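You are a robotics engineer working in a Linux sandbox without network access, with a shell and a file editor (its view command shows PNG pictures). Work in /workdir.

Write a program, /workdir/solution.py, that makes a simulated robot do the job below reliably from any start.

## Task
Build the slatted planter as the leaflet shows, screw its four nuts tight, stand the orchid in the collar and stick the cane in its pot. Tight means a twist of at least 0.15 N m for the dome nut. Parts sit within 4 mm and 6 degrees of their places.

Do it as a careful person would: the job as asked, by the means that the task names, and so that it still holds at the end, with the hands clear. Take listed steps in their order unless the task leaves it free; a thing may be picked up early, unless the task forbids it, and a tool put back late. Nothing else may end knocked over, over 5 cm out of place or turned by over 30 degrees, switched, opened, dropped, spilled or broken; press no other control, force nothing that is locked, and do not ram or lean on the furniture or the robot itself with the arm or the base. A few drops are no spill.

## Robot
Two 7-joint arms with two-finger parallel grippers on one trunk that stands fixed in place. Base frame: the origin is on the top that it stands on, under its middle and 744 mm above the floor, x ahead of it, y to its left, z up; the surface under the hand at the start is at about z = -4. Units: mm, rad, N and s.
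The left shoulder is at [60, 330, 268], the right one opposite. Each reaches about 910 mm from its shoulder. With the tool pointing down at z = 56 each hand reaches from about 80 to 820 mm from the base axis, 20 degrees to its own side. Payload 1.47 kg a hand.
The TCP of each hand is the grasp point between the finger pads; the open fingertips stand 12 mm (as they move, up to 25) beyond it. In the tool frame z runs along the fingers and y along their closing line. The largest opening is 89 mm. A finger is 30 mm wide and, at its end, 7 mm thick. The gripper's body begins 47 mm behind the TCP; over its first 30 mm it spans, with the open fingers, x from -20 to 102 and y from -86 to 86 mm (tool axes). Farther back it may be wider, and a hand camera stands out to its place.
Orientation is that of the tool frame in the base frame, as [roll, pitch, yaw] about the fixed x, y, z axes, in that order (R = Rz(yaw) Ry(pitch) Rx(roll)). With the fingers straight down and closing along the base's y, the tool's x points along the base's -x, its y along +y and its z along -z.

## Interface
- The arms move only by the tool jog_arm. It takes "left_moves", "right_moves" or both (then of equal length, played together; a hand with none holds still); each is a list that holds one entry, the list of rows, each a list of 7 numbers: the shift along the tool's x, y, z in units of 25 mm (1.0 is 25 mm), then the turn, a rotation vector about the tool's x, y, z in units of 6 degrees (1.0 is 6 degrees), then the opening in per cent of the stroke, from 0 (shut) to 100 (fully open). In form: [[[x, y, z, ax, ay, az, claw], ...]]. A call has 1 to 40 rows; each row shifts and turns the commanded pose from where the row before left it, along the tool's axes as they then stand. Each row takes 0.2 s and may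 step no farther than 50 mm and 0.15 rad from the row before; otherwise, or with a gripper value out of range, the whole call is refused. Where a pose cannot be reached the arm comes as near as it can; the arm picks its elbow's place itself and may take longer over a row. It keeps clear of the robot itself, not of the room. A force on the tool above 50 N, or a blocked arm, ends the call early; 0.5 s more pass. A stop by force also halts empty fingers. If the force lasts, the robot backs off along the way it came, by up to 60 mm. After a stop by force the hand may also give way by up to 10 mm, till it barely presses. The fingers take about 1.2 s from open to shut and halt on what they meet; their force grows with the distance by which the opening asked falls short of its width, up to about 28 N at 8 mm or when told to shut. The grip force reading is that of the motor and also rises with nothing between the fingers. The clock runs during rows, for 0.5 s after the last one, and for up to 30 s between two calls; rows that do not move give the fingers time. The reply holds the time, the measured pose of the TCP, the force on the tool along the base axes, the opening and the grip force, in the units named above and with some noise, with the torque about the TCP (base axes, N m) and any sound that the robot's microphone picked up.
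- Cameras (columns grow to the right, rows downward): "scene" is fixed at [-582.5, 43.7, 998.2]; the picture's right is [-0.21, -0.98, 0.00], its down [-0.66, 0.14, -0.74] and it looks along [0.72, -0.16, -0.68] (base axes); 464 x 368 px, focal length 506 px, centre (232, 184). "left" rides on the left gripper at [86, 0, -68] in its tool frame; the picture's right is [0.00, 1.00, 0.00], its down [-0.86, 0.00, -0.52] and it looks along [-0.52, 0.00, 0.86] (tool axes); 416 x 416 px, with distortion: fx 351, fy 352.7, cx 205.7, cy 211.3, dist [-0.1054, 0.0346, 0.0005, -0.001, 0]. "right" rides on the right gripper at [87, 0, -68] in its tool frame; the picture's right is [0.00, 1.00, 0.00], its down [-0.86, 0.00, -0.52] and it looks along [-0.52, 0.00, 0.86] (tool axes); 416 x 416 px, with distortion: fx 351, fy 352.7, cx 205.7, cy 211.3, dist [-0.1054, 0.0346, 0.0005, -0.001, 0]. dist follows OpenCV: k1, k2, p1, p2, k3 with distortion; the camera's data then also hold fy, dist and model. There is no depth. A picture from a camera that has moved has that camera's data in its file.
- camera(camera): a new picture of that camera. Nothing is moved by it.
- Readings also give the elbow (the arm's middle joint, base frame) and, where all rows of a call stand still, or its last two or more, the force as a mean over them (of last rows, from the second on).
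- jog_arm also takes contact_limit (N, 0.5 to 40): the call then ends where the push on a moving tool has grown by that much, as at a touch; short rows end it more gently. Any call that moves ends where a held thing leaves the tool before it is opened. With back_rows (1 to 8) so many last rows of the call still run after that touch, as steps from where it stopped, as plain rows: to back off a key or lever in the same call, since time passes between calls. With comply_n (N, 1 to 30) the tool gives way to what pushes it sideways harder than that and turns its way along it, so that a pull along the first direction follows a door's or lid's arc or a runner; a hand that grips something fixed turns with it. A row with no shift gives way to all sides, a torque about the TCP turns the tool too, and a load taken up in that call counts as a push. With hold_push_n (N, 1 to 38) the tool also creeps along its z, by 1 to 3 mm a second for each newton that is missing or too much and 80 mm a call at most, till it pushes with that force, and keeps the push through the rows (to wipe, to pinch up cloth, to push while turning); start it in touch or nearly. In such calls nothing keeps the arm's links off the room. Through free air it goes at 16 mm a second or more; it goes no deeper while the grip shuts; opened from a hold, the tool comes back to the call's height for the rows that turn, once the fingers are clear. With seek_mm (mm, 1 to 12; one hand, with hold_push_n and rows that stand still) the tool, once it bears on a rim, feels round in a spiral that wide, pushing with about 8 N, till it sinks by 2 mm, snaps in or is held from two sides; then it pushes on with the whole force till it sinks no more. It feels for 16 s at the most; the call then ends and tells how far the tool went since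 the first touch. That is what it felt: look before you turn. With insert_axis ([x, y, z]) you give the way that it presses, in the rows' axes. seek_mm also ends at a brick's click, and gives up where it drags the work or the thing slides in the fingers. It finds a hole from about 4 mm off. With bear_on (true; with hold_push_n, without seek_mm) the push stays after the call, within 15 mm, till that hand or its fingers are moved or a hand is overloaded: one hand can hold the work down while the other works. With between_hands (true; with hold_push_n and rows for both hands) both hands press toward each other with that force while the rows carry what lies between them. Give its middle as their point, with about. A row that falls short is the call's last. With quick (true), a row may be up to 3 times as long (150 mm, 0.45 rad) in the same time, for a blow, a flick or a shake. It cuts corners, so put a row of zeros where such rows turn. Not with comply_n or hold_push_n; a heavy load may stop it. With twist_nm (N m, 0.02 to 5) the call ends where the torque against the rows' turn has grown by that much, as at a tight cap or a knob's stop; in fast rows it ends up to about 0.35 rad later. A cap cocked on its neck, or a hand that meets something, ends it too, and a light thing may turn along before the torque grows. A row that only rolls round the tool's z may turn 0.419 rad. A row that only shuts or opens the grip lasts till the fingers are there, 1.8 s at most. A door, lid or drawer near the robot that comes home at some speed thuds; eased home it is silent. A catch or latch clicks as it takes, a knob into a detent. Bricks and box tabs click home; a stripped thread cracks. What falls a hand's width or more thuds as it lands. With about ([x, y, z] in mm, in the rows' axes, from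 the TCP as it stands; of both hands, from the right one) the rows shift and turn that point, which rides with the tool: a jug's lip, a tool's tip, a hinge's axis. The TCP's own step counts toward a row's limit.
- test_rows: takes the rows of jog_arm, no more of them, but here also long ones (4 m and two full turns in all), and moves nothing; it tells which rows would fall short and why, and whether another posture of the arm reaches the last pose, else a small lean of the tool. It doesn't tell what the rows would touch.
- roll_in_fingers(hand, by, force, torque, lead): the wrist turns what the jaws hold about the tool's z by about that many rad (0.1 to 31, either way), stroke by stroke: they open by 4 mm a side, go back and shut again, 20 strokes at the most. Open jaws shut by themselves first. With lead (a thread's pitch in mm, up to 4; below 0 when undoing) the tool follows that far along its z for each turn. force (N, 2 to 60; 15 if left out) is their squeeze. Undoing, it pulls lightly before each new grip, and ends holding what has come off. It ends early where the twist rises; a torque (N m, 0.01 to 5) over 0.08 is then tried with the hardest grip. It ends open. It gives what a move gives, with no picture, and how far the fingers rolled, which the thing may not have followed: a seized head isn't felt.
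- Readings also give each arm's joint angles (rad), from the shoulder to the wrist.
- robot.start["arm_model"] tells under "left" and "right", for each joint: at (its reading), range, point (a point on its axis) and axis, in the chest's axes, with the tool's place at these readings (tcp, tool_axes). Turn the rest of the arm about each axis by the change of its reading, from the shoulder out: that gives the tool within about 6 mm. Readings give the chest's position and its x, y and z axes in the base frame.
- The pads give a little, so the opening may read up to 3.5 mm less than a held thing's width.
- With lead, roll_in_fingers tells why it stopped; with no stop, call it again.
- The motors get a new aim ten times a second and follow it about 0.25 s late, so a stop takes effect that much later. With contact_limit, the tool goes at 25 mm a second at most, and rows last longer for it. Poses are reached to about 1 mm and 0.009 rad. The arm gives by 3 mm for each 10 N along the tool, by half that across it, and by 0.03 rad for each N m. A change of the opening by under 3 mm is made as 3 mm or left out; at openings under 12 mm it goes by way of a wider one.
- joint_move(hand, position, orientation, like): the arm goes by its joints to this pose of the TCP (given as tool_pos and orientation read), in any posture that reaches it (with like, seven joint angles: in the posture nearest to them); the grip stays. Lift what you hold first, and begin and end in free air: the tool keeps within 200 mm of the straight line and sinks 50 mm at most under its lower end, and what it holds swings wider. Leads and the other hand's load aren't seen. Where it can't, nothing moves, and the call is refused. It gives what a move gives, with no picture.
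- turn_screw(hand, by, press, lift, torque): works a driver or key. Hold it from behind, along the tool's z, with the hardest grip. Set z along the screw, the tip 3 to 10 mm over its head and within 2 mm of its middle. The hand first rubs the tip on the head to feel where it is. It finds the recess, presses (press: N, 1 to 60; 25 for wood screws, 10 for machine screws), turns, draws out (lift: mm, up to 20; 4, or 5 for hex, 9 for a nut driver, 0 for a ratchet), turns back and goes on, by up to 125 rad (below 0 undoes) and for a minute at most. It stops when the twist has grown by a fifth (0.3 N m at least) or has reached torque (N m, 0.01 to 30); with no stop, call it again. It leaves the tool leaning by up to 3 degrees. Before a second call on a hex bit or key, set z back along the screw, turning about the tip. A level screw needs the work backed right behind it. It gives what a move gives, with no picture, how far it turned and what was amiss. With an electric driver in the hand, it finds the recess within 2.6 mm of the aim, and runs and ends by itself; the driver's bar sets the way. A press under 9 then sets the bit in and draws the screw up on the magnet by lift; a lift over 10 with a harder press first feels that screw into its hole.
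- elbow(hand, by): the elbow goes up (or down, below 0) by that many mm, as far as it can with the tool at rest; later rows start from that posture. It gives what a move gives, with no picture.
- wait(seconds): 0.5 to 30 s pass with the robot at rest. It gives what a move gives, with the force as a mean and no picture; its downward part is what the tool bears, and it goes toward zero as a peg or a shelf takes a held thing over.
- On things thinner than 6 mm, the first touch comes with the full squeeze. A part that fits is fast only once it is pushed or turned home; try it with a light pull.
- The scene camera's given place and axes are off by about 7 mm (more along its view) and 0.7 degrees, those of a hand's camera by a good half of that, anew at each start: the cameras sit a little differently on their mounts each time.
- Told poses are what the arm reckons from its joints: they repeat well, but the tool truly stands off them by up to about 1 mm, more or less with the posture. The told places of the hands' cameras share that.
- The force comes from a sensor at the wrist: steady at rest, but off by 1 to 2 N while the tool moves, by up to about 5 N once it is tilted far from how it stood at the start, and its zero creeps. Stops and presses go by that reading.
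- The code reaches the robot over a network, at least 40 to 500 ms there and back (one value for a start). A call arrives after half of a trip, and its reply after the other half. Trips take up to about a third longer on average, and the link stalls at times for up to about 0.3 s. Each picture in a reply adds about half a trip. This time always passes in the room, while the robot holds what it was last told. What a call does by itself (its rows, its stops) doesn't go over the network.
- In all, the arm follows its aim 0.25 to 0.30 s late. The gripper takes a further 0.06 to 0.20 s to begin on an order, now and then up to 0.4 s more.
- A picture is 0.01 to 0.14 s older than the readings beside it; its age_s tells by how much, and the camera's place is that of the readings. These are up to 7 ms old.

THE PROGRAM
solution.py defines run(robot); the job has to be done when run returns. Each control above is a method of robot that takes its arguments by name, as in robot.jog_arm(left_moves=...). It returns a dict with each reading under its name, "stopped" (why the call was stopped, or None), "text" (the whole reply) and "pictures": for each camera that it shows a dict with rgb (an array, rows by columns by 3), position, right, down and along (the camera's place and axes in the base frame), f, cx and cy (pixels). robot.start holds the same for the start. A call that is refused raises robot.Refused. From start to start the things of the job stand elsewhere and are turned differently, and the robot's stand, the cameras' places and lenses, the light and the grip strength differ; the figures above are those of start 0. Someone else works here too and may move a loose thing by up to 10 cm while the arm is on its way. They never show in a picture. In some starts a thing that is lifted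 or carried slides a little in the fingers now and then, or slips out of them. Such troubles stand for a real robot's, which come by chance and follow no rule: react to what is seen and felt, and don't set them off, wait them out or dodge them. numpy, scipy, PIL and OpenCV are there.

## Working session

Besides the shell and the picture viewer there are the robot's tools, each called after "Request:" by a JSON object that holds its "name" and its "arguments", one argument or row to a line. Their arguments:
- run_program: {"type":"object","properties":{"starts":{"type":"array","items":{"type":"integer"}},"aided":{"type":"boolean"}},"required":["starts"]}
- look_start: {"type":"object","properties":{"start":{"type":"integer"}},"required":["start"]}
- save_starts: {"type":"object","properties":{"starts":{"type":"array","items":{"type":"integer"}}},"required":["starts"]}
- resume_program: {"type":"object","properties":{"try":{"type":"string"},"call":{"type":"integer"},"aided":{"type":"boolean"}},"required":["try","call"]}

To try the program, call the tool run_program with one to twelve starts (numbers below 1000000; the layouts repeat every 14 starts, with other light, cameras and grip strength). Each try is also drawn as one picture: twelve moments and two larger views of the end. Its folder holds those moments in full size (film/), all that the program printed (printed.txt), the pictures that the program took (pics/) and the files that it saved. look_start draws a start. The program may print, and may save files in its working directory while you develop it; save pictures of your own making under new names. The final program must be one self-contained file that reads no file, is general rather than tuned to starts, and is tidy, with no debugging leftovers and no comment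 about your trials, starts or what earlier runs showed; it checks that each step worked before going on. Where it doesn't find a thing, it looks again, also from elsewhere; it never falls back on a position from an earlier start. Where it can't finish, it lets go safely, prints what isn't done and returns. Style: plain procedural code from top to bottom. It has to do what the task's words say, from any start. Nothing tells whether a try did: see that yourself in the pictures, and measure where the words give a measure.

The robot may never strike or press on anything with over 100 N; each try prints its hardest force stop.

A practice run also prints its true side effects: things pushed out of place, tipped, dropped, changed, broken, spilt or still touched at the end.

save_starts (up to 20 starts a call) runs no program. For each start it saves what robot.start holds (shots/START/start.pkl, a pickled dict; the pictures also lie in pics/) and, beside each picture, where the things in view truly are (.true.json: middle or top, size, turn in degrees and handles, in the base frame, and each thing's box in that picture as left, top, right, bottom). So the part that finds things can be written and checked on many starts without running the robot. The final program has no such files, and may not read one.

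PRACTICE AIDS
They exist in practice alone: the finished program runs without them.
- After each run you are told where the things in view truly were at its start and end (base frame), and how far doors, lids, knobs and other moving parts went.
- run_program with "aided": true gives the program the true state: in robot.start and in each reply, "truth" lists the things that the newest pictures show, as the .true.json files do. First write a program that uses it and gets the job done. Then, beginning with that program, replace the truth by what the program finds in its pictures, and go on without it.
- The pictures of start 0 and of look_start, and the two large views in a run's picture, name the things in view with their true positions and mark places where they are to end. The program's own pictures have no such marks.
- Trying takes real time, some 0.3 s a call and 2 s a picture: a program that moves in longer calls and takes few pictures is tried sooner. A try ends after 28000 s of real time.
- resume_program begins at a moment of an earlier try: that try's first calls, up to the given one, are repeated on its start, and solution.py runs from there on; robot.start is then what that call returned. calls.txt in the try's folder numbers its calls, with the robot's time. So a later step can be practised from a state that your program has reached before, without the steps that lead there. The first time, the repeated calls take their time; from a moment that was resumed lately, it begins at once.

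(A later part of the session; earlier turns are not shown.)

View /workdir/dev/v.png

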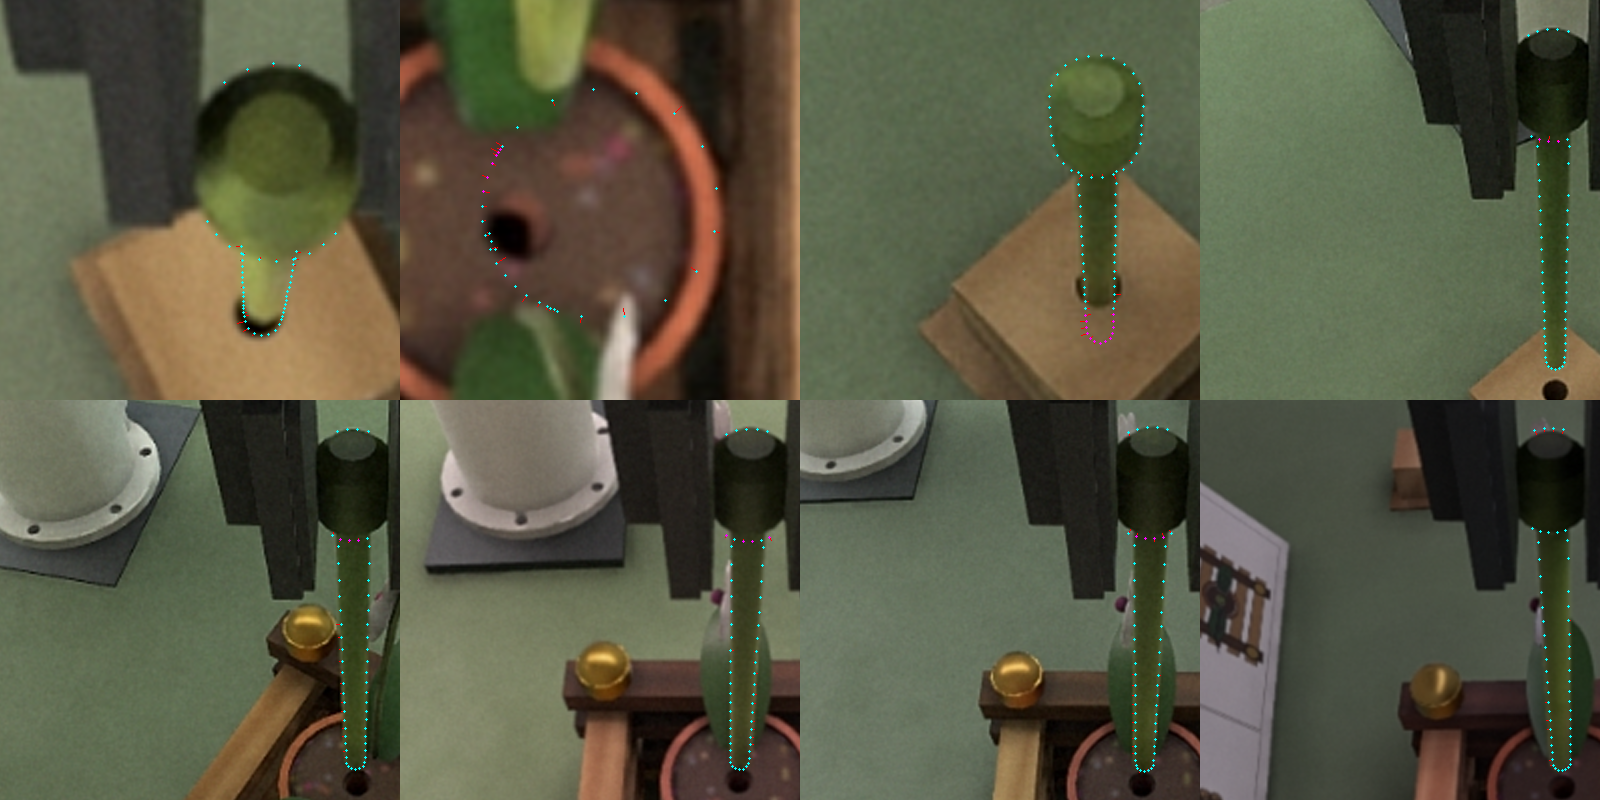

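```bash
cd /workdir; ls; wc -l src/*; cat src/p1*.py
```

```text
dev
pics
runs
shots
solution.py
src
src_bak1
src_bak2
src_bak3
src_bak4
start0
  307 src/p1_geometry.py
  205 src/p2_seeing.py
  129 src/p3_fitting.py
  219 src/p4_moving.py
  255 src/p5_survey.py
  259 src/p6_handling.py
  331 src/p7_job.py
 1705 total
"""Builds the slatted planter, screws its nuts tight and puts in the orchid and its cane.

Lengths are in mm. A pose is a 4 x 4 matrix, in the base frame unless its name says otherwise.
A thing is a dict with a kind and a pose, whose origin is the middle of the thing's underside.
The frame also has parts: the kind of each thing that is fitted to it, with its place on it.
An arm, as a thing to keep clear of, has balls (x, y, z, radius) in place of a pose.
"""
from itertools import product
from types import SimpleNamespace

import cv2
import numpy as np
from numpy.linalg import inv, norm
from scipy.sparse.csgraph import dijkstra
from scipy.spatial.distance import cdist
from scipy.spatial.transform import Rotation

HANDS = ("left", "right")
OTHER = {"left": "right", "right": "left"}
X, Y, Z = 0, 1, 2


# ---------------------------------------------------------------- poses

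def wrap(angle):
    return (angle + np.pi) % (2 * np.pi) - np.pi


def ramp(value, low, high):
    return np.clip((value - low) / (high - low), 0, 1)


def turn(axis, angle):
    """Rotation matrices about a coordinate axis, for one angle or for an array of them."""
    angle = np.asarray(angle, float)
    i, j = (axis + 1) % 3, (axis + 2) % 3
    matrix = np.zeros(angle.shape + (3, 3))
    matrix[..., axis, axis] = 1
    matrix[..., i, i] = matrix[..., j, j] = np.cos(angle)
    matrix[..., j, i] = np.sin(angle)
    matrix[..., i, j] = -np.sin(angle)
    return matrix


def make_pose(position, rotation):
    pose = np.eye(4)
    pose[:3, :3] = rotation
    pose[:3, 3] = position
    return pose


def shift(x=0.0, y=0.0, z=0.0):
    return make_pose((x, y, z), np.eye(3))


def spin(axis, degrees):
    return make_pose((0, 0, 0), turn(axis, np.radians(degrees)))


def step_pose(step):
    """The pose for six numbers: a shift and a rotation vector."""
    return make_pose(step[:3], Rotation.from_rotvec(step[3:]).as_matrix())


def step_between(start, end):
    """The shift and the rotation vector that lead from one pose to another, in the first one's axes."""
    relative = inv(start) @ end
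    return np.r_[relative[:3, 3], Rotation.from_matrix(relative[:3, :3]).as_rotvec()]


def apply(pose, points):
    return np.asarray(points) @ pose[:3, :3].T + pose[:3, 3]


def heading(vector):
    return np.degrees(np.arctan2(vector[Y], vector[X]))


def tilt(pose):
    return np.degrees(np.arccos(np.clip(pose[Z, Z], -1, 1)))


def upright(pose):
    return shift(*pose[:3, 3]) @ spin(Z, heading(pose[:3, X]))


def apart(first, second):
    """The level distance between two poses."""
    return norm(first[:2, 3] - second[:2, 3])


def alike(first, second):
    step = step_between(first, second)
    return norm(step[:3]) < 10 and norm(step[3:]) < 0.12


DOWN = spin(Y, 180)  # the fingers point down and the camera looks toward +x


# ---------------------------------------------------------------- the things

SLAT_HEIGHT = 14
DECK_TOP = 26
ROD_OFFSET = 56
ROD_TIP = 104.5
STACK_TOP = 96
COLLAR_TOP = 36
SOIL_TOP = 96
HOLE_DEPTH = 32
RODS = [(x, y) for x in (-ROD_OFFSET, ROD_OFFSET) for y in (-ROD_OFFSET, ROD_OFFSET)]


def block(x, y, bottom, top, half_x, half_y, corner=0):
    """A solid: middle, half sizes and the radius of its upright corners."""
    return x, y, (bottom + top) / 2, half_x, half_y, (top - bottom) / 2, corner


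def post(x, y, bottom, top, radius):
    return block(x, y, bottom, top, radius, radius, radius)


def shoot(*knots):
    """Points along a leaf or a stem in the plant's plane: x, z and half the width."""
    return np.vstack([np.linspace(a, b, int(norm(np.subtract(a, b)) / 5), endpoint=False)
                      for a, b in zip(knots, knots[1:])] + [knots[-1]])


FLOWERS = [(-25, -3.5, 173), (-45, -3.5, 193), (-72, -3.5, 188)]
STEM = shoot((-12, 98, 2), (-13, 130, 2), (-18, 160, 2))
LEAVES = [shoot((-12, 98, 4), (-30, 106, 11), (-45, 112, 11), (-58, 113, 8), (-66, 110, 3)),
          shoot((13, 100, 4), (28, 110, 10), (42, 117, 11), (55, 119, 8), (62, 116, 3)),
          shoot((12, 100, 3), (19, 120, 7), (27, 135, 8), (36, 141, 6), (42, 136, 3))]
SOLIDS = {kind: np.array(solids, float) for kind, solids in {
    "slat": [block(0, 0, 0, SLAT_HEIGHT, 74, 9)],
    "nut": [post(0, 0, 0, 10, 11.2), post(0, 0, 10, 14, 9.3), post(0, 0, 14, 17, 5.5)],
    "frame": [block(x, 0, 0, 13, 8.8, 73.8) for x in (-ROD_OFFSET, ROD_OFFSET)]
    + [block(0, y, 13, DECK_TOP, 73.8, 8.8) for y in range(-56, 57, 28)]
    + [post(x, y, DECK_TOP, ROD_TIP, 2.7) for x, y in RODS] + [post(0, 0, DECK_TOP, COLLAR_TOP, 27.2)],
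    "orchid": [post(0, 0, 0, 40, 22), post(0, 0, 40, 82, 23.6), post(0, 0, 82, 98, 27.5)]
    + [block(x, y, z - high, z + high, wide, 5) for x, y, z in FLOWERS for wide, high in ((13, 7), (7, 13))]
    + [block(x, 0, z - 2.5, z + 2.5, 2.5, half) for x, z, half in np.vstack([STEM, *LEAVES])],
    "holder": [block(0, 0, 0, 3, 30, 30), block(0, 0, 3, 34, 22, 22)],
    "cane": [post(0, 0, 0, 116, 3.1), post(0, 0, 116, 130, 6.8)],
    "leaflet": [block(97 + 0.29 * z, 0, z - 50, z, 95 - 0.29 * z, 205, 1) for z in range(50, 300, 50)],
    "sheet": [block(0.5, 0, 0, 305, 0.5, 210)],
    "wall": [block(500, 0, -1000, 2000, 500, 3000)],
    "table": [block(0, 0, -1000, 0, 3000, 3000)],
    "trunk": [post(0, 0, 0, 100, 55), block(0, 0, 100, 140, 75, 35), post(0, 0, 140, 1200, 45)]
    + [solid for y in (-330, 330) for solid in (block(60, y, -10, 3, 80, 65), post(60, y, 3, 40, 63))],
}.items()}


def distance_to(solids, points):
    """The distance of points from the nearest of some solids; it is below zero inside."""
    beyond = abs(points[..., None, :] - solids[:, :3]) - solids[:, 3:6]
    x, y, z = beyond[..., X] + solids[:, 6], beyond[..., Y] + solids[:, 6], beyond[..., Z]
    level = np.hypot(np.maximum(x, 0), np.maximum(y, 0)) + np.minimum(np.maximum(x, y), 0) - solids[:, 6]
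    return (np.hypot(np.maximum(level, 0), np.maximum(z, 0)) + np.minimum(np.maximum(level, z), 0)).min(-1)


def corners(solids):
    """The eight corners of each solid."""
    return solids[:, None, :3] + solids[:, None, 3:6] * list(product((-1, 1), repeat=3))


BOUNDS = {kind: ((corners(solids).max((0, 1)) + corners(solids).min((0, 1))) / 2, np.ptp(corners(solids), (0, 1)) / 2)
          for kind, solids in SOLIDS.items()}


def members(things):
    """The things and the parts that are fitted to them."""
    return [*things, *({"kind": kind, "pose": thing["pose"] @ place}
                       for thing in things for kind, place in thing.get("parts", []))]


def gap(balls, things, enough=60.0):
    """The least room between things and a set of balls, or each of many such sets."""
    centres, radii = balls[..., :3].reshape(-1, 3), balls[..., 3].ravel()
    room = np.full(len(radii), enough)
    for thing in members(things):
        if thing["kind"] == "arm":
            room = np.minimum(room, (cdist(centres, thing["balls"][:, :3]) - thing["balls"][:, 3]).min(1) - radii)
            continue
        local = apply(inv(thing["pose"]), centres)
        middle, half = BOUNDS[thing["kind"]]
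        x, y, z = (abs(local - middle) - half).T
        near = np.maximum(np.maximum(x, y), z) < radii + room
        if near.any():
            room[near] = np.minimum(room[near], distance_to(SOLIDS[thing["kind"]], local[near]) - radii[near])
    return room.reshape(balls.shape[:-1]).min(-1)


def moved(pose, balls):
    return np.concatenate([apply(pose, balls[..., :3]), balls[..., 3:]], -1)


def chain(start, end, count):
    return list(np.linspace(start, end, count))


LOAD_BALLS = {kind: np.array(balls) for kind, balls in {
    "slat": chain((-67, 0, 7, 9), (67, 0, 7, 9), 13),
    "nut": [(0, 0, 8, 12)],
    "orchid": chain((0, 0, 18, 26), (0, 0, 85, 29), 4) + chain((-58, 0, 112, 12), (55, 0, 118, 12), 6)
    + [(33, 0, 136, 12)] + [(*flower, 14) for flower in FLOWERS],
    "cane": chain((0, 0, 4, 4), (0, 0, 123, 8), 16),
}.items()}


# ---------------------------------------------------------------- the arms

SHOULDER = {"left": np.array([60.0, 330.0, 268.0]), "right": np.array([60.0, -330.0, 268.0])}
MIRROR = {"left": -1, "right": 1}
JOINT_LOW = np.array([-3.054, -2.024, -3.054, -0.052, -3.054, -1.658, -3.054])
JOINT_HIGH = np.array([3.054, 2.059, 3.054, 3.159, 3.054, 3.106, 3.054])
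UPPER_ARM = np.array([52.5, 0.0, 293.0])
FOREARM = np.array([-77.5, 0.0, 342.5])
WRIST = np.array([-76.0, 0.0, 246.8])
LEVERS = np.array([500, 500, 300, 300, 200, 200, 80])  # roughly how far a radian of each joint moves the hand
SWUNG_OUT = np.array([-1.1, -0.44, 0, 1.87, 0, 1.7, 0])
STROKE = 88.8
SELF_MARGIN = 22  # the robot does not come nearer to itself than this
LINK_BALLS = [np.array(balls, float) for balls in (
    chain((0, 0, -180, 58), (0, 0, -60, 50), 3),
    [(0, 0, 0, 50), (0, 65, 0, 48), (0, 65, 60, 48), (0, 45, 110, 48), (0, 0, 130, 48), (0, 0, 190, 45)],
    [(0, 0, 240, 45), (25, 0, 285, 48), (52, -65, 293, 45)],
    [(-30, -65, 50, 45), (-70, -55, 110, 45)] + chain((-77, -5, 130, 45), (-77, 0, 240, 42), 3),
    [(0, -40, -60, 42), (0, -50, 0, 45), (0, 0, 0, 45)],
    [(-76, 0, 10, 52), (-38, 10, 15, 50), (-76, 0, 55, 42)],
)]


def fingertip(width):
    """How far the fingertips stand beyond the TCP at an opening."""
    return np.sqrt(55**2 - (width / 2 - 8.9) ** 2) - 30


def hand_balls(width):
    """Balls that fill the gripper and its camera, in the tool frame."""
    tip, pad = fingertip(width), width / 2
    swing = np.arcsin((pad - 8.9) / 55) + 0.45
    knuckle = (0, 35 + 51 * np.sin(swing), 51 * np.cos(swing) - 91, 8)
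    side = [(x, pad + 3.5, tip - z, 3.7) for x in np.linspace(-12.5, 12.5, 5) for z in range(3, 42, 6)]
    side += chain((-4, pad + 8, tip - 17, 7), (-8, pad + 11, tip - 46, 8), 4)
    side += chain((4, pad + 8, tip - 17, 7), (8, pad + 11, tip - 46, 8), 4)
    side += chain((0, pad + 18, tip - 52, 12), knuckle, 4) + chain(knuckle, (0, 45, -85, 8), 3)
    side += chain((0, pad + 8, tip - 56, 14), (0, 20, -70, 14), 3)
    side += [(x, y, -55, 8) for x in (-12, 0, 12) for y in range(6, 45, 12)]
    side += [(0, 10, -72, 23), (0, 31, -72, 23), (0, 25, -100, 29), (0, 14, -135, 36)]
    middle = [(0, 0, -175, 46), (92, 0, -84, 20), (-45, 0, -92, 17), (-45, 0, -110, 17)]
    middle += chain((36, 0, -122, 8), (75, 0, -98, 8), 4)
    return np.vstack([side, np.multiply(side, (1, -1, 1, 1)), middle])


def link_frames(hand, joints):
    """Origin and axes of each link from the foot to the tool, for one posture or for many."""
    q = np.asarray(joints) * np.resize((MIRROR[hand], 1), 7)
    shoulder = turn(Z, q[..., 0]) @ turn(Y, q[..., 1])
    upper = shoulder @ turn(Z, q[..., 2])
    fore = upper @ turn(Y, q[..., 3])
    cuff = fore @ turn(Z, q[..., 4])
    flange = cuff @ turn(Y, q[..., 5])
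    root = np.broadcast_to(SHOULDER[hand], q.shape[:-1] + (3,))
    elbow = root + upper @ UPPER_ARM
    wrist = elbow + fore @ FOREARM
    return [(root, turn(Z, 0 * q[..., 0])), (root, shoulder), (root, upper), (elbow, fore), (wrist, cuff),
            (wrist, flange), (wrist + flange @ WRIST, flange @ turn(Z, q[..., 6] + np.pi))]


def arm_balls(hand, joints, tool_balls):
    """Balls that fill an arm, followed by those that ride on its tool, for one posture or for many."""
    links = [balls * (1, MIRROR[hand], 1, 1) for balls in LINK_BALLS] + [tool_balls]
    centres = np.concatenate([origin[..., None, :] + balls[:, :3] @ np.swapaxes(axes, -1, -2)
                              for (origin, axes), balls in zip(link_frames(hand, joints), links)], -2)
    return np.concatenate([centres, np.broadcast_to(np.vstack(links)[:, 3:], centres.shape[:-1] + (1,))], -1)


def postures(hand, tool):
    """The postures that put the tool at a pose, in fine steps of the last joint."""
    reach = -apply(inv(tool), SHOULDER[hand])
    q7 = wrap(np.pi - np.arctan2(reach[Y], reach[X]) + np.radians(np.arange(-180, 180, 1.5)))
    flange = tool[:3, :3] @ turn(Z, -q7 - np.pi)
    span = tool[:3, 3] - flange @ WRIST - SHOULDER[hand]
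    length = norm(span, axis=1)
    span /= length[:, None]
    a, b = norm(UPPER_ARM), norm(FOREARM)
    found = []
    with np.errstate(invalid="ignore", divide="ignore"):
        q4 = np.arccos(UPPER_ARM @ FOREARM / a / b) + np.arccos((length**2 - a * a - b * b) / (2 * a * b))
        wrist = UPPER_ARM + turn(Y, q4) @ FOREARM
        bend = q4 - np.arctan2(wrist[:, X], wrist[:, Z])
        x, _, z = np.einsum("nji,nj->in", flange, span)
        for side in (1, -1):
            q6 = np.arctan2(-x, z) + side * np.arccos(np.cos(bend) / np.hypot(x, z))
            cuff = flange @ turn(Y, -q6)
            seen = np.einsum("nji,nj->in", cuff, span)
            q5 = np.arctan2(seen[Y], -seen[X])
            upper = cuff @ turn(Z, -q5) @ turn(Y, -q4)
            for lean in (1, -1):
                q1 = np.arctan2(lean * upper[:, Y, Z], lean * upper[:, X, Z])
                q2 = lean * np.arccos(upper[:, Z, Z])
                q3 = np.arctan2(lean * upper[:, Z, Y], -lean * upper[:, Z, X])
                found.append(np.column_stack([q1, q2, q3, q4, q5, wrap(q6), q7]))
        q = np.vstack(found) * np.resize((MIRROR[hand], 1), 7)
        return q[np.all((q > JOINT_LOW + 0.03) & (q < JOINT_HIGH - 0.03), axis=1)]
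```

```bash
cd /workdir; cat src/p4*.py src/p5*.py
```

```text
# ---------------------------------------------------------------- moving

def tool_pose(job, hand):
    axes = Rotation.from_euler("xyz", job.reading[hand + "_orientation"]).as_matrix()
    return make_pose(job.reading[hand + "_tool_pos"], axes)


def joints(job, hand):
    return np.array(job.reading[hand + "_joint angles"])


def opening(job, hand):
    return job.reading[hand + "_width"]


def look(job, hand):
    picture = job.robot.camera(camera=hand)["pictures"][hand]
    balls = np.vstack([arm_balls(each, joints(job, each), hand_balls(opening(job, each))) for each in HANDS])
    return make_view(picture, hand, job.mount[hand], balls)


def jog(job, hand, step, count, **options):
    """Shifts and turns the tool by a step, in so many rows. Returns why it stopped short, if it did."""
    goal = job.aim[hand] @ step_pose(step)
    rows = [[*step[:3] / count / 25 @ step_pose(step * row / count)[:3, :3], *np.degrees(step[3:]) / count / 6,
             job.claw[hand]] for row in range(count)]
    for first in range(0, count, 40):
        job.reading = job.robot.jog_arm(**{hand + "_moves": [np.array(rows[first:first + 40]).tolist()]}, **options)
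        if job.reading["stopped"]:
            break
    arrived = not job.reading["stopped"] and norm(step_between(tool_pose(job, hand), goal)[:3]) < 5
    job.aim[hand] = goal if arrived else tool_pose(job, hand)
    return None if arrived else job.reading["stopped"] or "the arm fell short"


def glide(job, hand, goal, pace=25.0, **options):
    """Moves the tool straight to a pose, by so many mm a row. Returns why it stopped short, if it did."""
    step = step_between(job.aim[hand], goal)
    return jog(job, hand, step, int(max(norm(step[:3]) / pace, norm(step[3:]) / 0.1)) + 1, **options)


def must_glide(job, hand, goal, pace=25.0, **options):
    stopped = glide(job, hand, goal, pace, **options)
    if stopped:
        raise RuntimeError(stopped)


def set_fingers(job, hand, width):
    """Drives the fingers toward an opening and returns the one that they come to."""
    claw = 100 * min(width / STROKE, 1)
    if claw != job.claw[hand]:
        job.claw[hand] = claw
        job.reading = job.robot.jog_arm(**{hand + "_moves": [[[0, 0, 0, 0, 0, 0, claw]] * 2]})
    return opening(job, hand)


def obstacles(job, without=None):
    fixed = [{"kind": "table", "pose": shift(z=job.table)}, {"kind": "trunk", "pose": shift()}]
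    return [thing for thing in fixed + job.things if thing is not without]


def arm_thing(hand, posture, tool_balls):
    return {"kind": "arm", "balls": arm_balls(hand, posture, tool_balls) + (0, 0, 0, SELF_MARGIN)}


def other_arm(job, hand):
    return arm_thing(OTHER[hand], joints(job, OTHER[hand]), carried_balls(job, OTHER[hand]))


def arm_gap(hand, many_joints, tool_balls, things):
    """For each posture, the least room between the arm and the things or its own shoulder."""
    balls = arm_balls(hand, many_joints, tool_balls)
    foot, shoulder, _, forearm = np.cumsum([len(link) for link in LINK_BALLS[:4]])
    own = [gap(arm[forearm:], [{"kind": "arm", "balls": arm[:shoulder] + (0, 0, 0, SELF_MARGIN)}]) for arm in balls]
    return np.minimum(gap(balls[:, foot:], things), own)


def best_posture(hand, pose, things, near=None):
    """The cost and the joint angles of the easiest posture for a pose that leaves the arm's links room."""
    options = postures(hand, pose)
    if near is not None:
        options = options[abs(options - near).max(1) < 0.9]
    cramped = ramp(np.minimum(options - JOINT_LOW, JOINT_HIGH - options), 0.35, 0.0)
    cost = options**2 @ (0.03, 0, 0.4, 0, 0.15, 0, 0.02) + 2 * (cramped**2).sum(1)
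    if near is not None:
        cost += ((options - near) ** 2).sum(1)
    easiest = np.argsort(cost)[:40]
    if not len(easiest):
        return np.inf, None
    room = arm_gap(hand, options[easiest], np.empty((0, 4)), things)
    cost = np.where(room > 8, cost[easiest] + 3 * ramp(room, 50, 0) ** 2, np.inf)
    return cost.min(), options[easiest[cost.argmin()]]


def carried_balls(job, hand):
    balls = hand_balls(opening(job, hand))
    if job.hold and job.hold.hand == hand:
        balls = np.vstack([balls, moved(inv(job.hold.grasp), LOAD_BALLS[job.hold.thing["kind"]])])
    return balls


def posture_pose(hand, posture):
    return make_pose(*link_frames(hand, posture)[-1])


def waypoints(hand, pose, like):
    """Postures like a given one, with the tool backed off from a pose, raised, drawn into easy reach or swung aside."""
    outward = pose[:2, 3] - SHOULDER[hand][:2]
    poses = [pose @ shift(z=-back) for back in (50, 110, 180)]
    poses += [shift(*share * outward * (430 / norm(outward) - 1), height - pose[Z, 3]) @ pose
              for height in (200, 280, 360, 440) for share in (0, 0.5, 1) if height > min(pose[Z, 3], 400)]
    for options in filter(len, (postures(hand, each) for each in poses)):
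        nearest = options[norm(options - like, axis=1).argmin()]
        yield from (nearest + swing * np.eye(7)[0] for swing in (0, -0.6, 0.6) if abs(nearest[0] + swing) < 3)


def plan_route(hand, start, goal, balls, things, margin, upward=None):
    """Postures that lead an arm to a goal posture with a margin round all things, if any do.

    A direction of the tool may have to stay upward.
    """
    ends = np.array([start, goal])
    room_at_ends = np.minimum(arm_gap(hand, ends, balls, things) - 2, margin)

    def clear(first, second):
        path = np.linspace(first, second, int(abs(second - first) @ LEVERS / min(20, 2 * margin)) + 2)
        if upward is not None and (link_frames(hand, path)[-1][1] @ upward)[:, Z].min() < 0.9:
            return False
        needed = np.minimum(max(margin, 12), (room_at_ends + abs(path[:, None] - ends) @ LEVERS / 25).min(1))
        return all(np.all(arm_gap(hand, path[::skip], balls, things) > needed[::skip]) for skip in (6, 1))

    if clear(start, goal):
        return [goal]
    first, middle, last = (posture_pose(hand, posture) for posture in (start, ends.mean(0), goal))
    halfway = make_pose(middle[:3, 3], (first @ step_pose(step_between(first, last) / 2))[:3, :3])
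    about_turn = make_pose(middle[:3, 3], (spin(Z, 180) @ halfway)[:3, :3])
    seeds = [(first, start), (last, goal), (halfway, ends.mean(0)), (about_turn, ends.mean(0))]
    stops = np.vstack([ends, *(stop for pose, like in seeds for stop in waypoints(hand, pose, like))])
    if margin < 20:
        scattered = ends[:, None] + np.random.default_rng(0).normal(size=(2, 60, 7)) * 60 / LEVERS
        stops = np.vstack([stops, *np.clip(scattered, JOINT_LOW + 0.1, JOINT_HIGH - 0.1)])
    lengths = norm((stops[:, None] - stops) * LEVERS, axis=2) + 80
    cramped = 2 + np.flatnonzero(arm_gap(hand, stops, balls, things)[2:] < max(room_at_ends.min(), 10))
    lengths[cramped], passable = np.inf, set()
    for _ in range(400):
        distances, before = dijkstra(lengths, indices=0, return_predecessors=True)
        if distances[1] == np.inf:
            break
        route = [1]
        while route[0]:
            route.insert(0, before[route[0]])
        for leg in zip(route, route[1:]):
            if leg not in passable and not clear(*stops[list(leg)]):
                lengths[leg] = np.inf
                break
            passable.add(leg)
        else:
            return list(stops[route[1:]])
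    return []


def swing(job, hand, goal, splits=4):
    """Turns the joints to a posture. The move is halved where the tool would stray or the robot refuses it."""
    start, pose = joints(job, hand), posture_pose(hand, goal)
    places = link_frames(hand, np.linspace(start, goal, 9))[-1][0]
    bulge = norm(places - np.linspace(places[0], places[-1], 9), axis=1).max()
    if not splits or (bulge < 150 and places[:, Z].min() > places[[0, -1], Z].min() - 35):
        angles = Rotation.from_matrix(pose[:3, :3]).as_euler("xyz")
        try:
            job.reading = job.robot.joint_move(hand=hand, position=pose[:3, 3].tolist(), orientation=angles.tolist(),
                                               like=goal.tolist())
        except job.robot.Refused:
            if not splits:
                raise
        else:
            job.aim[hand] = tool_pose(job, hand) if job.reading["stopped"] else pose
            job.parked.discard(hand)
            if job.reading["stopped"]:
                raise RuntimeError(job.reading["stopped"])
            return
    for posture in ((start + goal) / 2, goal):
        swing(job, hand, posture, splits - 1)


def travel(job, hand, goal):
    """Takes the arm to a posture and tells True, if there is a clear way. A carried plant stays upright."""
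    with_plant = job.hold and job.hold.hand == hand and job.hold.thing["kind"] == "orchid"
    upward, around = job.hold.grasp[Z, :3] if with_plant else None, [*obstacles(job), other_arm(job, hand)]
    for margin in (30, 12, 4):
        route = plan_route(hand, joints(job, hand), goal, carried_balls(job, hand), around, margin, upward)
        for stop in route:
            swing(job, hand, stop)
        if route:
            return True
    return False


def free_posture(job, hand, pose):
    """The cost and the joint angles of a posture in free air."""
    things = [*obstacles(job), other_arm(job, hand)]
    cost, posture = best_posture(hand, pose, things)
    clear = cost < np.inf and arm_gap(hand, posture[None], carried_balls(job, hand), things)[0] > 15
    return (cost, posture) if clear else (np.inf, None)


def park(job, hand):
    """Swings an arm up and as far out of the other's way as the room lets it."""
    if hand not in job.parked:
        options = []
        for outward, reach in product(range(-15, 76, 15), (330, 420)):
            pose = shift(*SHOULDER[hand][:2], 430) @ spin(Z, -MIRROR[hand] * outward) @ shift(reach) @ spin(X, 180)
            cost, posture = free_posture(job, hand, pose)
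            if cost < np.inf:
                options.append((cost - outward / 100, posture))
        options.sort(key=lambda option: option[0])
        if any(travel(job, hand, posture) for _, posture in options[:3]):
            job.parked.add(hand)


# ---------------------------------------------------------------- looking round

# For each kind: how many there are, the cell size of the maps in which they are sought, and a sure sighting's score.
STOCK = {"leaflet": (1, 8, 0.4), "frame": (1, 4, 0.42), "holder": (1, 4, 0.53), "orchid": (1, 4, 0.45),
         "slat": (10, 3, 0.5), "nut": (4, 3, 0.46)}
STATIONS = [(350, 0), (350, -450), (350, 450), (700, -250), (700, 250), (50, -650), (50, 650), (550, -750), (550, 750),
            (900, 0), (100, 0), (200, -900), (200, 900)]
# How far a thing on the table may be from where it was sighted.
ON_TABLE = {"frame": (4, 4, 1, 0.1, 0.1, 2), "holder": (3, 3, 1, 0.1, 0.1, 3), "orchid": (4, 4, 1, 0.1, 0.1, 0),
            "slat": (2.5, 2.5, 1, 0.1, 0.1, 2), "nut": (2.5, 2.5, 1, 0.1, 0.1, 0)}


def of_kind(job, kind):
    return [thing for thing in job.things if thing["kind"] == kind]


def missing(job, kind):
    return STOCK[kind][0] - len(of_kind(job, kind)) - len(fitted(job, kind))


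def screens(job, without=None):
    """The things that may hide others."""
    return [thing for thing in obstacles(job, without) if thing["kind"] != "table"]


def views_from(job, hand, poses):
    """Takes a picture from each of these tool poses that the arm can get to."""
    for pose in poses:
        cost, posture = free_posture(job, hand, pose)
        try:
            arrived = cost < np.inf and travel(job, hand, posture)
        except job.robot.Refused:
            continue
        if arrived:
            yield look(job, hand)


def sweep(job, hand, place):
    """Views all round a place, taken by turning the wrist above it."""
    outward = heading(place[:2] - SHOULDER[hand][:2])
    way = MIRROR[hand] * np.copysign(1, joints(job, hand)[6])
    return list(views_from(job, hand, [shift(*place[:2], 430) @ spin(Z, outward + way * degrees) @ DOWN
                                       for degrees in range(30, 360, 60)]))


def viewpoints(job, hand, point, distance, count, leans=(-12, 12, 36, 60, 75)):
    """Easy tool poses from which the camera faces a point, each as unlike the ones before as can be."""
    stand_off = shift(0.517 * distance - 86, 0, 68 - 0.856 * distance)
    poses = [shift(*point) @ spin(Z, degrees) @ spin(Y, lean) @ DOWN @ stand_off
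             for degrees in range(0, 360, 30) for lean in leans]
    poses = [pose for pose in poses if pose[X, 3] > 0]
    costs = np.array([free_posture(job, hand, pose)[0] + tilt(pose @ DOWN) / 60 for pose in poses])
    novelty = np.full(len(poses), 2.0)
    for _ in range(min(count, np.sum(costs < np.inf))):
        best = np.argmax(novelty - 0.5 * costs)
        costs[best] = np.inf
        novelty = np.minimum(novelty, [norm(step_between(pose, poses[best])[3:]) for pose in poses])
        yield poses[best]


def is_pale(job, views, slat):
    top = apply(slat["pose"], np.linspace((-45, 0, 0), (45, 0, 0), 19)[None])[..., :2]
    masks = [view.free for view in views]
    pale, dark = (level_map(job, views, masks, stuff, top, SLAT_HEIGHT).mean() for stuff in ("pale", "dark"))
    return bool(pale > dark)


def sharpen(views, thing, spread):
    """Corrects a thing's pose by its edges in all views that show it well."""
    fits = [fit(view, thing, spread) for view in views]
    steps = [step_between(thing["pose"], pose) for pose, share in fits if share > 0.7]
    if steps:
        thing["pose"] = thing["pose"] @ step_pose(np.median(steps, 0) * (1, 1, 0, 0, 0, 1))


def adopt(job, views, thing):
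    """Adds a sighted thing to the known ones, with what belongs to it."""
    if thing["kind"] == "leaflet":
        thing["parts"] = [("sheet", spin(Y, 30))]
        sharpen(views, thing, (6, 10, 2, 0.1, 0.1, 1.5))
        job.things.append(find_wall(job, views, thing))
    elif thing["kind"] == "frame":
        job.frame, thing["parts"] = thing, job.built
    elif thing["kind"] == "holder" and not of_kind(job, "cane"):
        job.things.append({"kind": "cane", "pose": shift(*apply(thing["pose"], (0, 0, 3)))})
    elif thing["kind"] == "orchid":
        turn_orchid(job, views, thing, screens(job), 180)
    elif thing["kind"] == "slat":
        thing["pale"] = is_pale(job, views, thing)
    job.things.append(thing)


def add_sighted(job, views, kinds):
    """Adopts the missing things of these kinds that the views surely show. Returns the places of doubtful ones."""
    doubtful = []
    for kind in kinds:
        _, cell, sure = STOCK[kind]
        wanted = missing(job, kind)
        if wanted > 0 and views:
            for thing in sightings(job, views, kind, np.array([250, 0]), 950, cell, screens(job))[:wanted]:
                if thing["score"] > sure:
                    adopt(job, views, thing)
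                else:
                    doubtful.append(thing["pose"][:2, 3])
    return doubtful


def views_of(job, place):
    """Two views of a place on the table, from high enough to clear whatever may stand there."""
    for hand in sorted(HANDS, key=lambda each: abs(norm(place - SHOULDER[each][:2]) - 500)):
        park(job, OTHER[hand])
        set_fingers(job, hand, STROKE)
        views = list(views_from(job, hand, viewpoints(job, hand, (*place, job.table), 480, 2, (-12, 12))))
        if views:
            return views
    return []


def search(job, kinds, views):
    """Looks at doubtful sightings, and at one station after another, till nothing of these kinds is missing."""
    visited = []
    while True:
        places = [place for place in [*add_sighted(job, views, kinds), *np.array(STATIONS)]
                  if all(norm(place - other) > 120 for other in visited)]
        if not places or not any(missing(job, kind) > 0 for kind in kinds):
            return
        visited.append(places[0])
        views += views_of(job, places[0])


def take_stock(job, first):
    """Finds all loose parts anew, beginning at a place."""
    views, places = [], [first, *(thing["pose"][:2, 3] for thing in job.things if thing["kind"] in ON_TABLE)]
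    while places:
        views += views_of(job, places[0])
        places = [place for place in places if norm(place - places[0]) > 180]
    kept = {"wall", "leaflet", "frame"}
    for thing in [job.frame, *of_kind(job, "orchid")]:
        if any(locate(job, view, thing) for view in views if shows(view, thing)):
            kept.add(thing["kind"])
    job.things = [thing for thing in job.things if thing["kind"] in kept]
    search(job, STOCK, views)


def calibrate(job, hand):
    """Finds how the camera truly sits on a hand, and the table's height, from unlike views of the frame."""
    park(job, OTHER[hand])
    frame, matches = job.frame, []
    others = screens(job, frame)
    for view in views_from(job, hand, list(viewpoints(job, hand, apply(frame["pose"], (0, 0, 40)), 300, 7))):
        for seen in sightings(job, [view], "frame", frame["pose"][:2, 3], 130, 3, [])[:1]:
            for spread in ((3, 3, 5, 0.5, 0.5, 1.5), (1, 1, 2, 0.5, 0.5, 0.5)):
                seen["pose"], share = fit(view, seen, spread, others)
            if seen["pose"][:3, X] @ frame["pose"][:3, X] < 0:
                seen["pose"] = seen["pose"] @ spin(Z, 180)
            if share > 0.6:
                matches.append(match_edges(view, seen, others, 2))
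                frame["pose"] = seen["pose"]
    if len(matches) < 3:
        raise RuntimeError(f"the {hand} camera did not see the frame well")
    step = np.zeros(12)
    for tolerance in (20, 2, 0.5):
        step = adjust(matches, frame["pose"], np.repeat((10, 0.02, 5, 0.01), 3), tolerance, step)
    pose = frame["pose"] @ step_pose(step[:6])
    if max(np.median(abs(misfit(match, pose, step[6:]))) for match in matches) > 1:
        raise RuntimeError("the views of the frame do not agree")
    job.mount[hand] += step[6:]
    job.table = pose[Z, 3]
    frame["pose"] = upright(pose)


def survey(job):
    """Finds the room and the parts, and calibrates both hands' cameras."""
    job.things, views = [], []
    for hand in HANDS:
        set_fingers(job, hand, STROKE)
        glide(job, hand, shift(z=430 - job.aim[hand][Z, 3]) @ job.aim[hand])
    for hand in sorted(HANDS, key=lambda each: abs(job.aim[each][Y, 3])):
        own = sweep(job, hand, np.minimum(job.aim[hand][:2, 3], (470 if views else 400, np.inf)))
        patch = np.dstack([make_grid((300, 0), 150, 6) * (1, 2.2), np.zeros((51, 51))])
        colours = [sample(view.colour, project(view, patch))[sample(view.free, project(view, patch)) > 0] for view in own]
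        if not sum(map(len, colours)):
            park(job, hand)
            raise RuntimeError(f"the {hand} camera did not see the table")
        job.table_colour[hand] = np.median(np.vstack(colours), 0)
        views += own
        job.things = []
        add_sighted(job, views, ["leaflet"])
    search(job, ["leaflet", "frame", "holder", "orchid"], views)
    if missing(job, "frame"):
        raise RuntimeError("the frame was not found")
    for hand in sorted(HANDS, key=lambda each: -norm(job.frame["pose"][:3, 3] - SHOULDER[each])):
        calibrate(job, hand)
    job.things = [job.frame]
    search(job, STOCK, views)


def guesses(job, view, thing, others):
    """Poses at which a view may show a thing: where it was, near there, and as far off as it may have been moved."""
    yield thing["pose"]
    for reach in (25, 130):
        for seen in sightings(job, [view], thing["kind"], thing["pose"][:2, 3], reach, 2.5, others)[:3]:
            if thing["kind"] == "nut":
                seen["pose"][:3, :3] = thing["pose"][:3, :3]
            yield seen["pose"] @ spin(Z, 180 * (seen["pose"][:3, X] @ thing["pose"][:3, X] < 0))


def best_fit(view, thing, trials, others):
    """The best fit for some trials, each a pose and a spread. They are only made till one is beyond doubt."""
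    best = None, -1.0
    for guess, spread in trials:
        pose, share = fit(view, dict(thing, pose=guess), spread, others)
        if share > best[1] + 0.03:
            best = pose, share
        if share > (0.9 if thing["kind"] == "slat" else 0.7):
            break
    return best


def locate(job, view, thing):
    """Measures a thing on the table anew, also if it has been moved. Tells whether the view shows it."""
    kind = thing["kind"]
    if kind == "cane":
        return any(locate_cane(job, view, thing, holder) for holder in of_kind(job, "holder"))
    others = [other for other in screens(job, thing) if other["kind"] != "cane"]
    trials = ((guess, ON_TABLE[kind]) for guess in guesses(job, view, thing, others))
    pose, share = best_fit(view, thing, trials, others)
    if share < 0.6:
        return False
    thing["pose"] = upright(pose)
    if kind == "orchid":
        turn_orchid(job, [view], thing, others, 24)
    return True


def locate_cane(job, view, cane, holder):
    """Measures the holder, and then how the cane leans in it."""
    if not locate(job, view, holder):
        return False
    plumb = {"kind": "cane", "pose": shift(*apply(holder["pose"], (0, 0, 3)))}
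    cane["pose"], share = fit(view, plumb, (0.7, 0.7, 0.5, 3, 3, 0), screens(job, cane))
    return share > 0.55


def views_round(job, hand, thing):
    """Views of a thing: from where the hand is, and then, as long as more are wanted, from other sides."""
    yield look(job, hand)
    yield from views_from(job, hand, viewpoints(job, hand, apply(thing["pose"], BOUNDS[thing["kind"]][0]), 380, 3))


def relocate(job, hand, thing):
    if not any(locate(job, view, thing) for view in views_round(job, hand, thing)):
        raise RuntimeError(f"the {thing['kind']} is not where it was seen")
```

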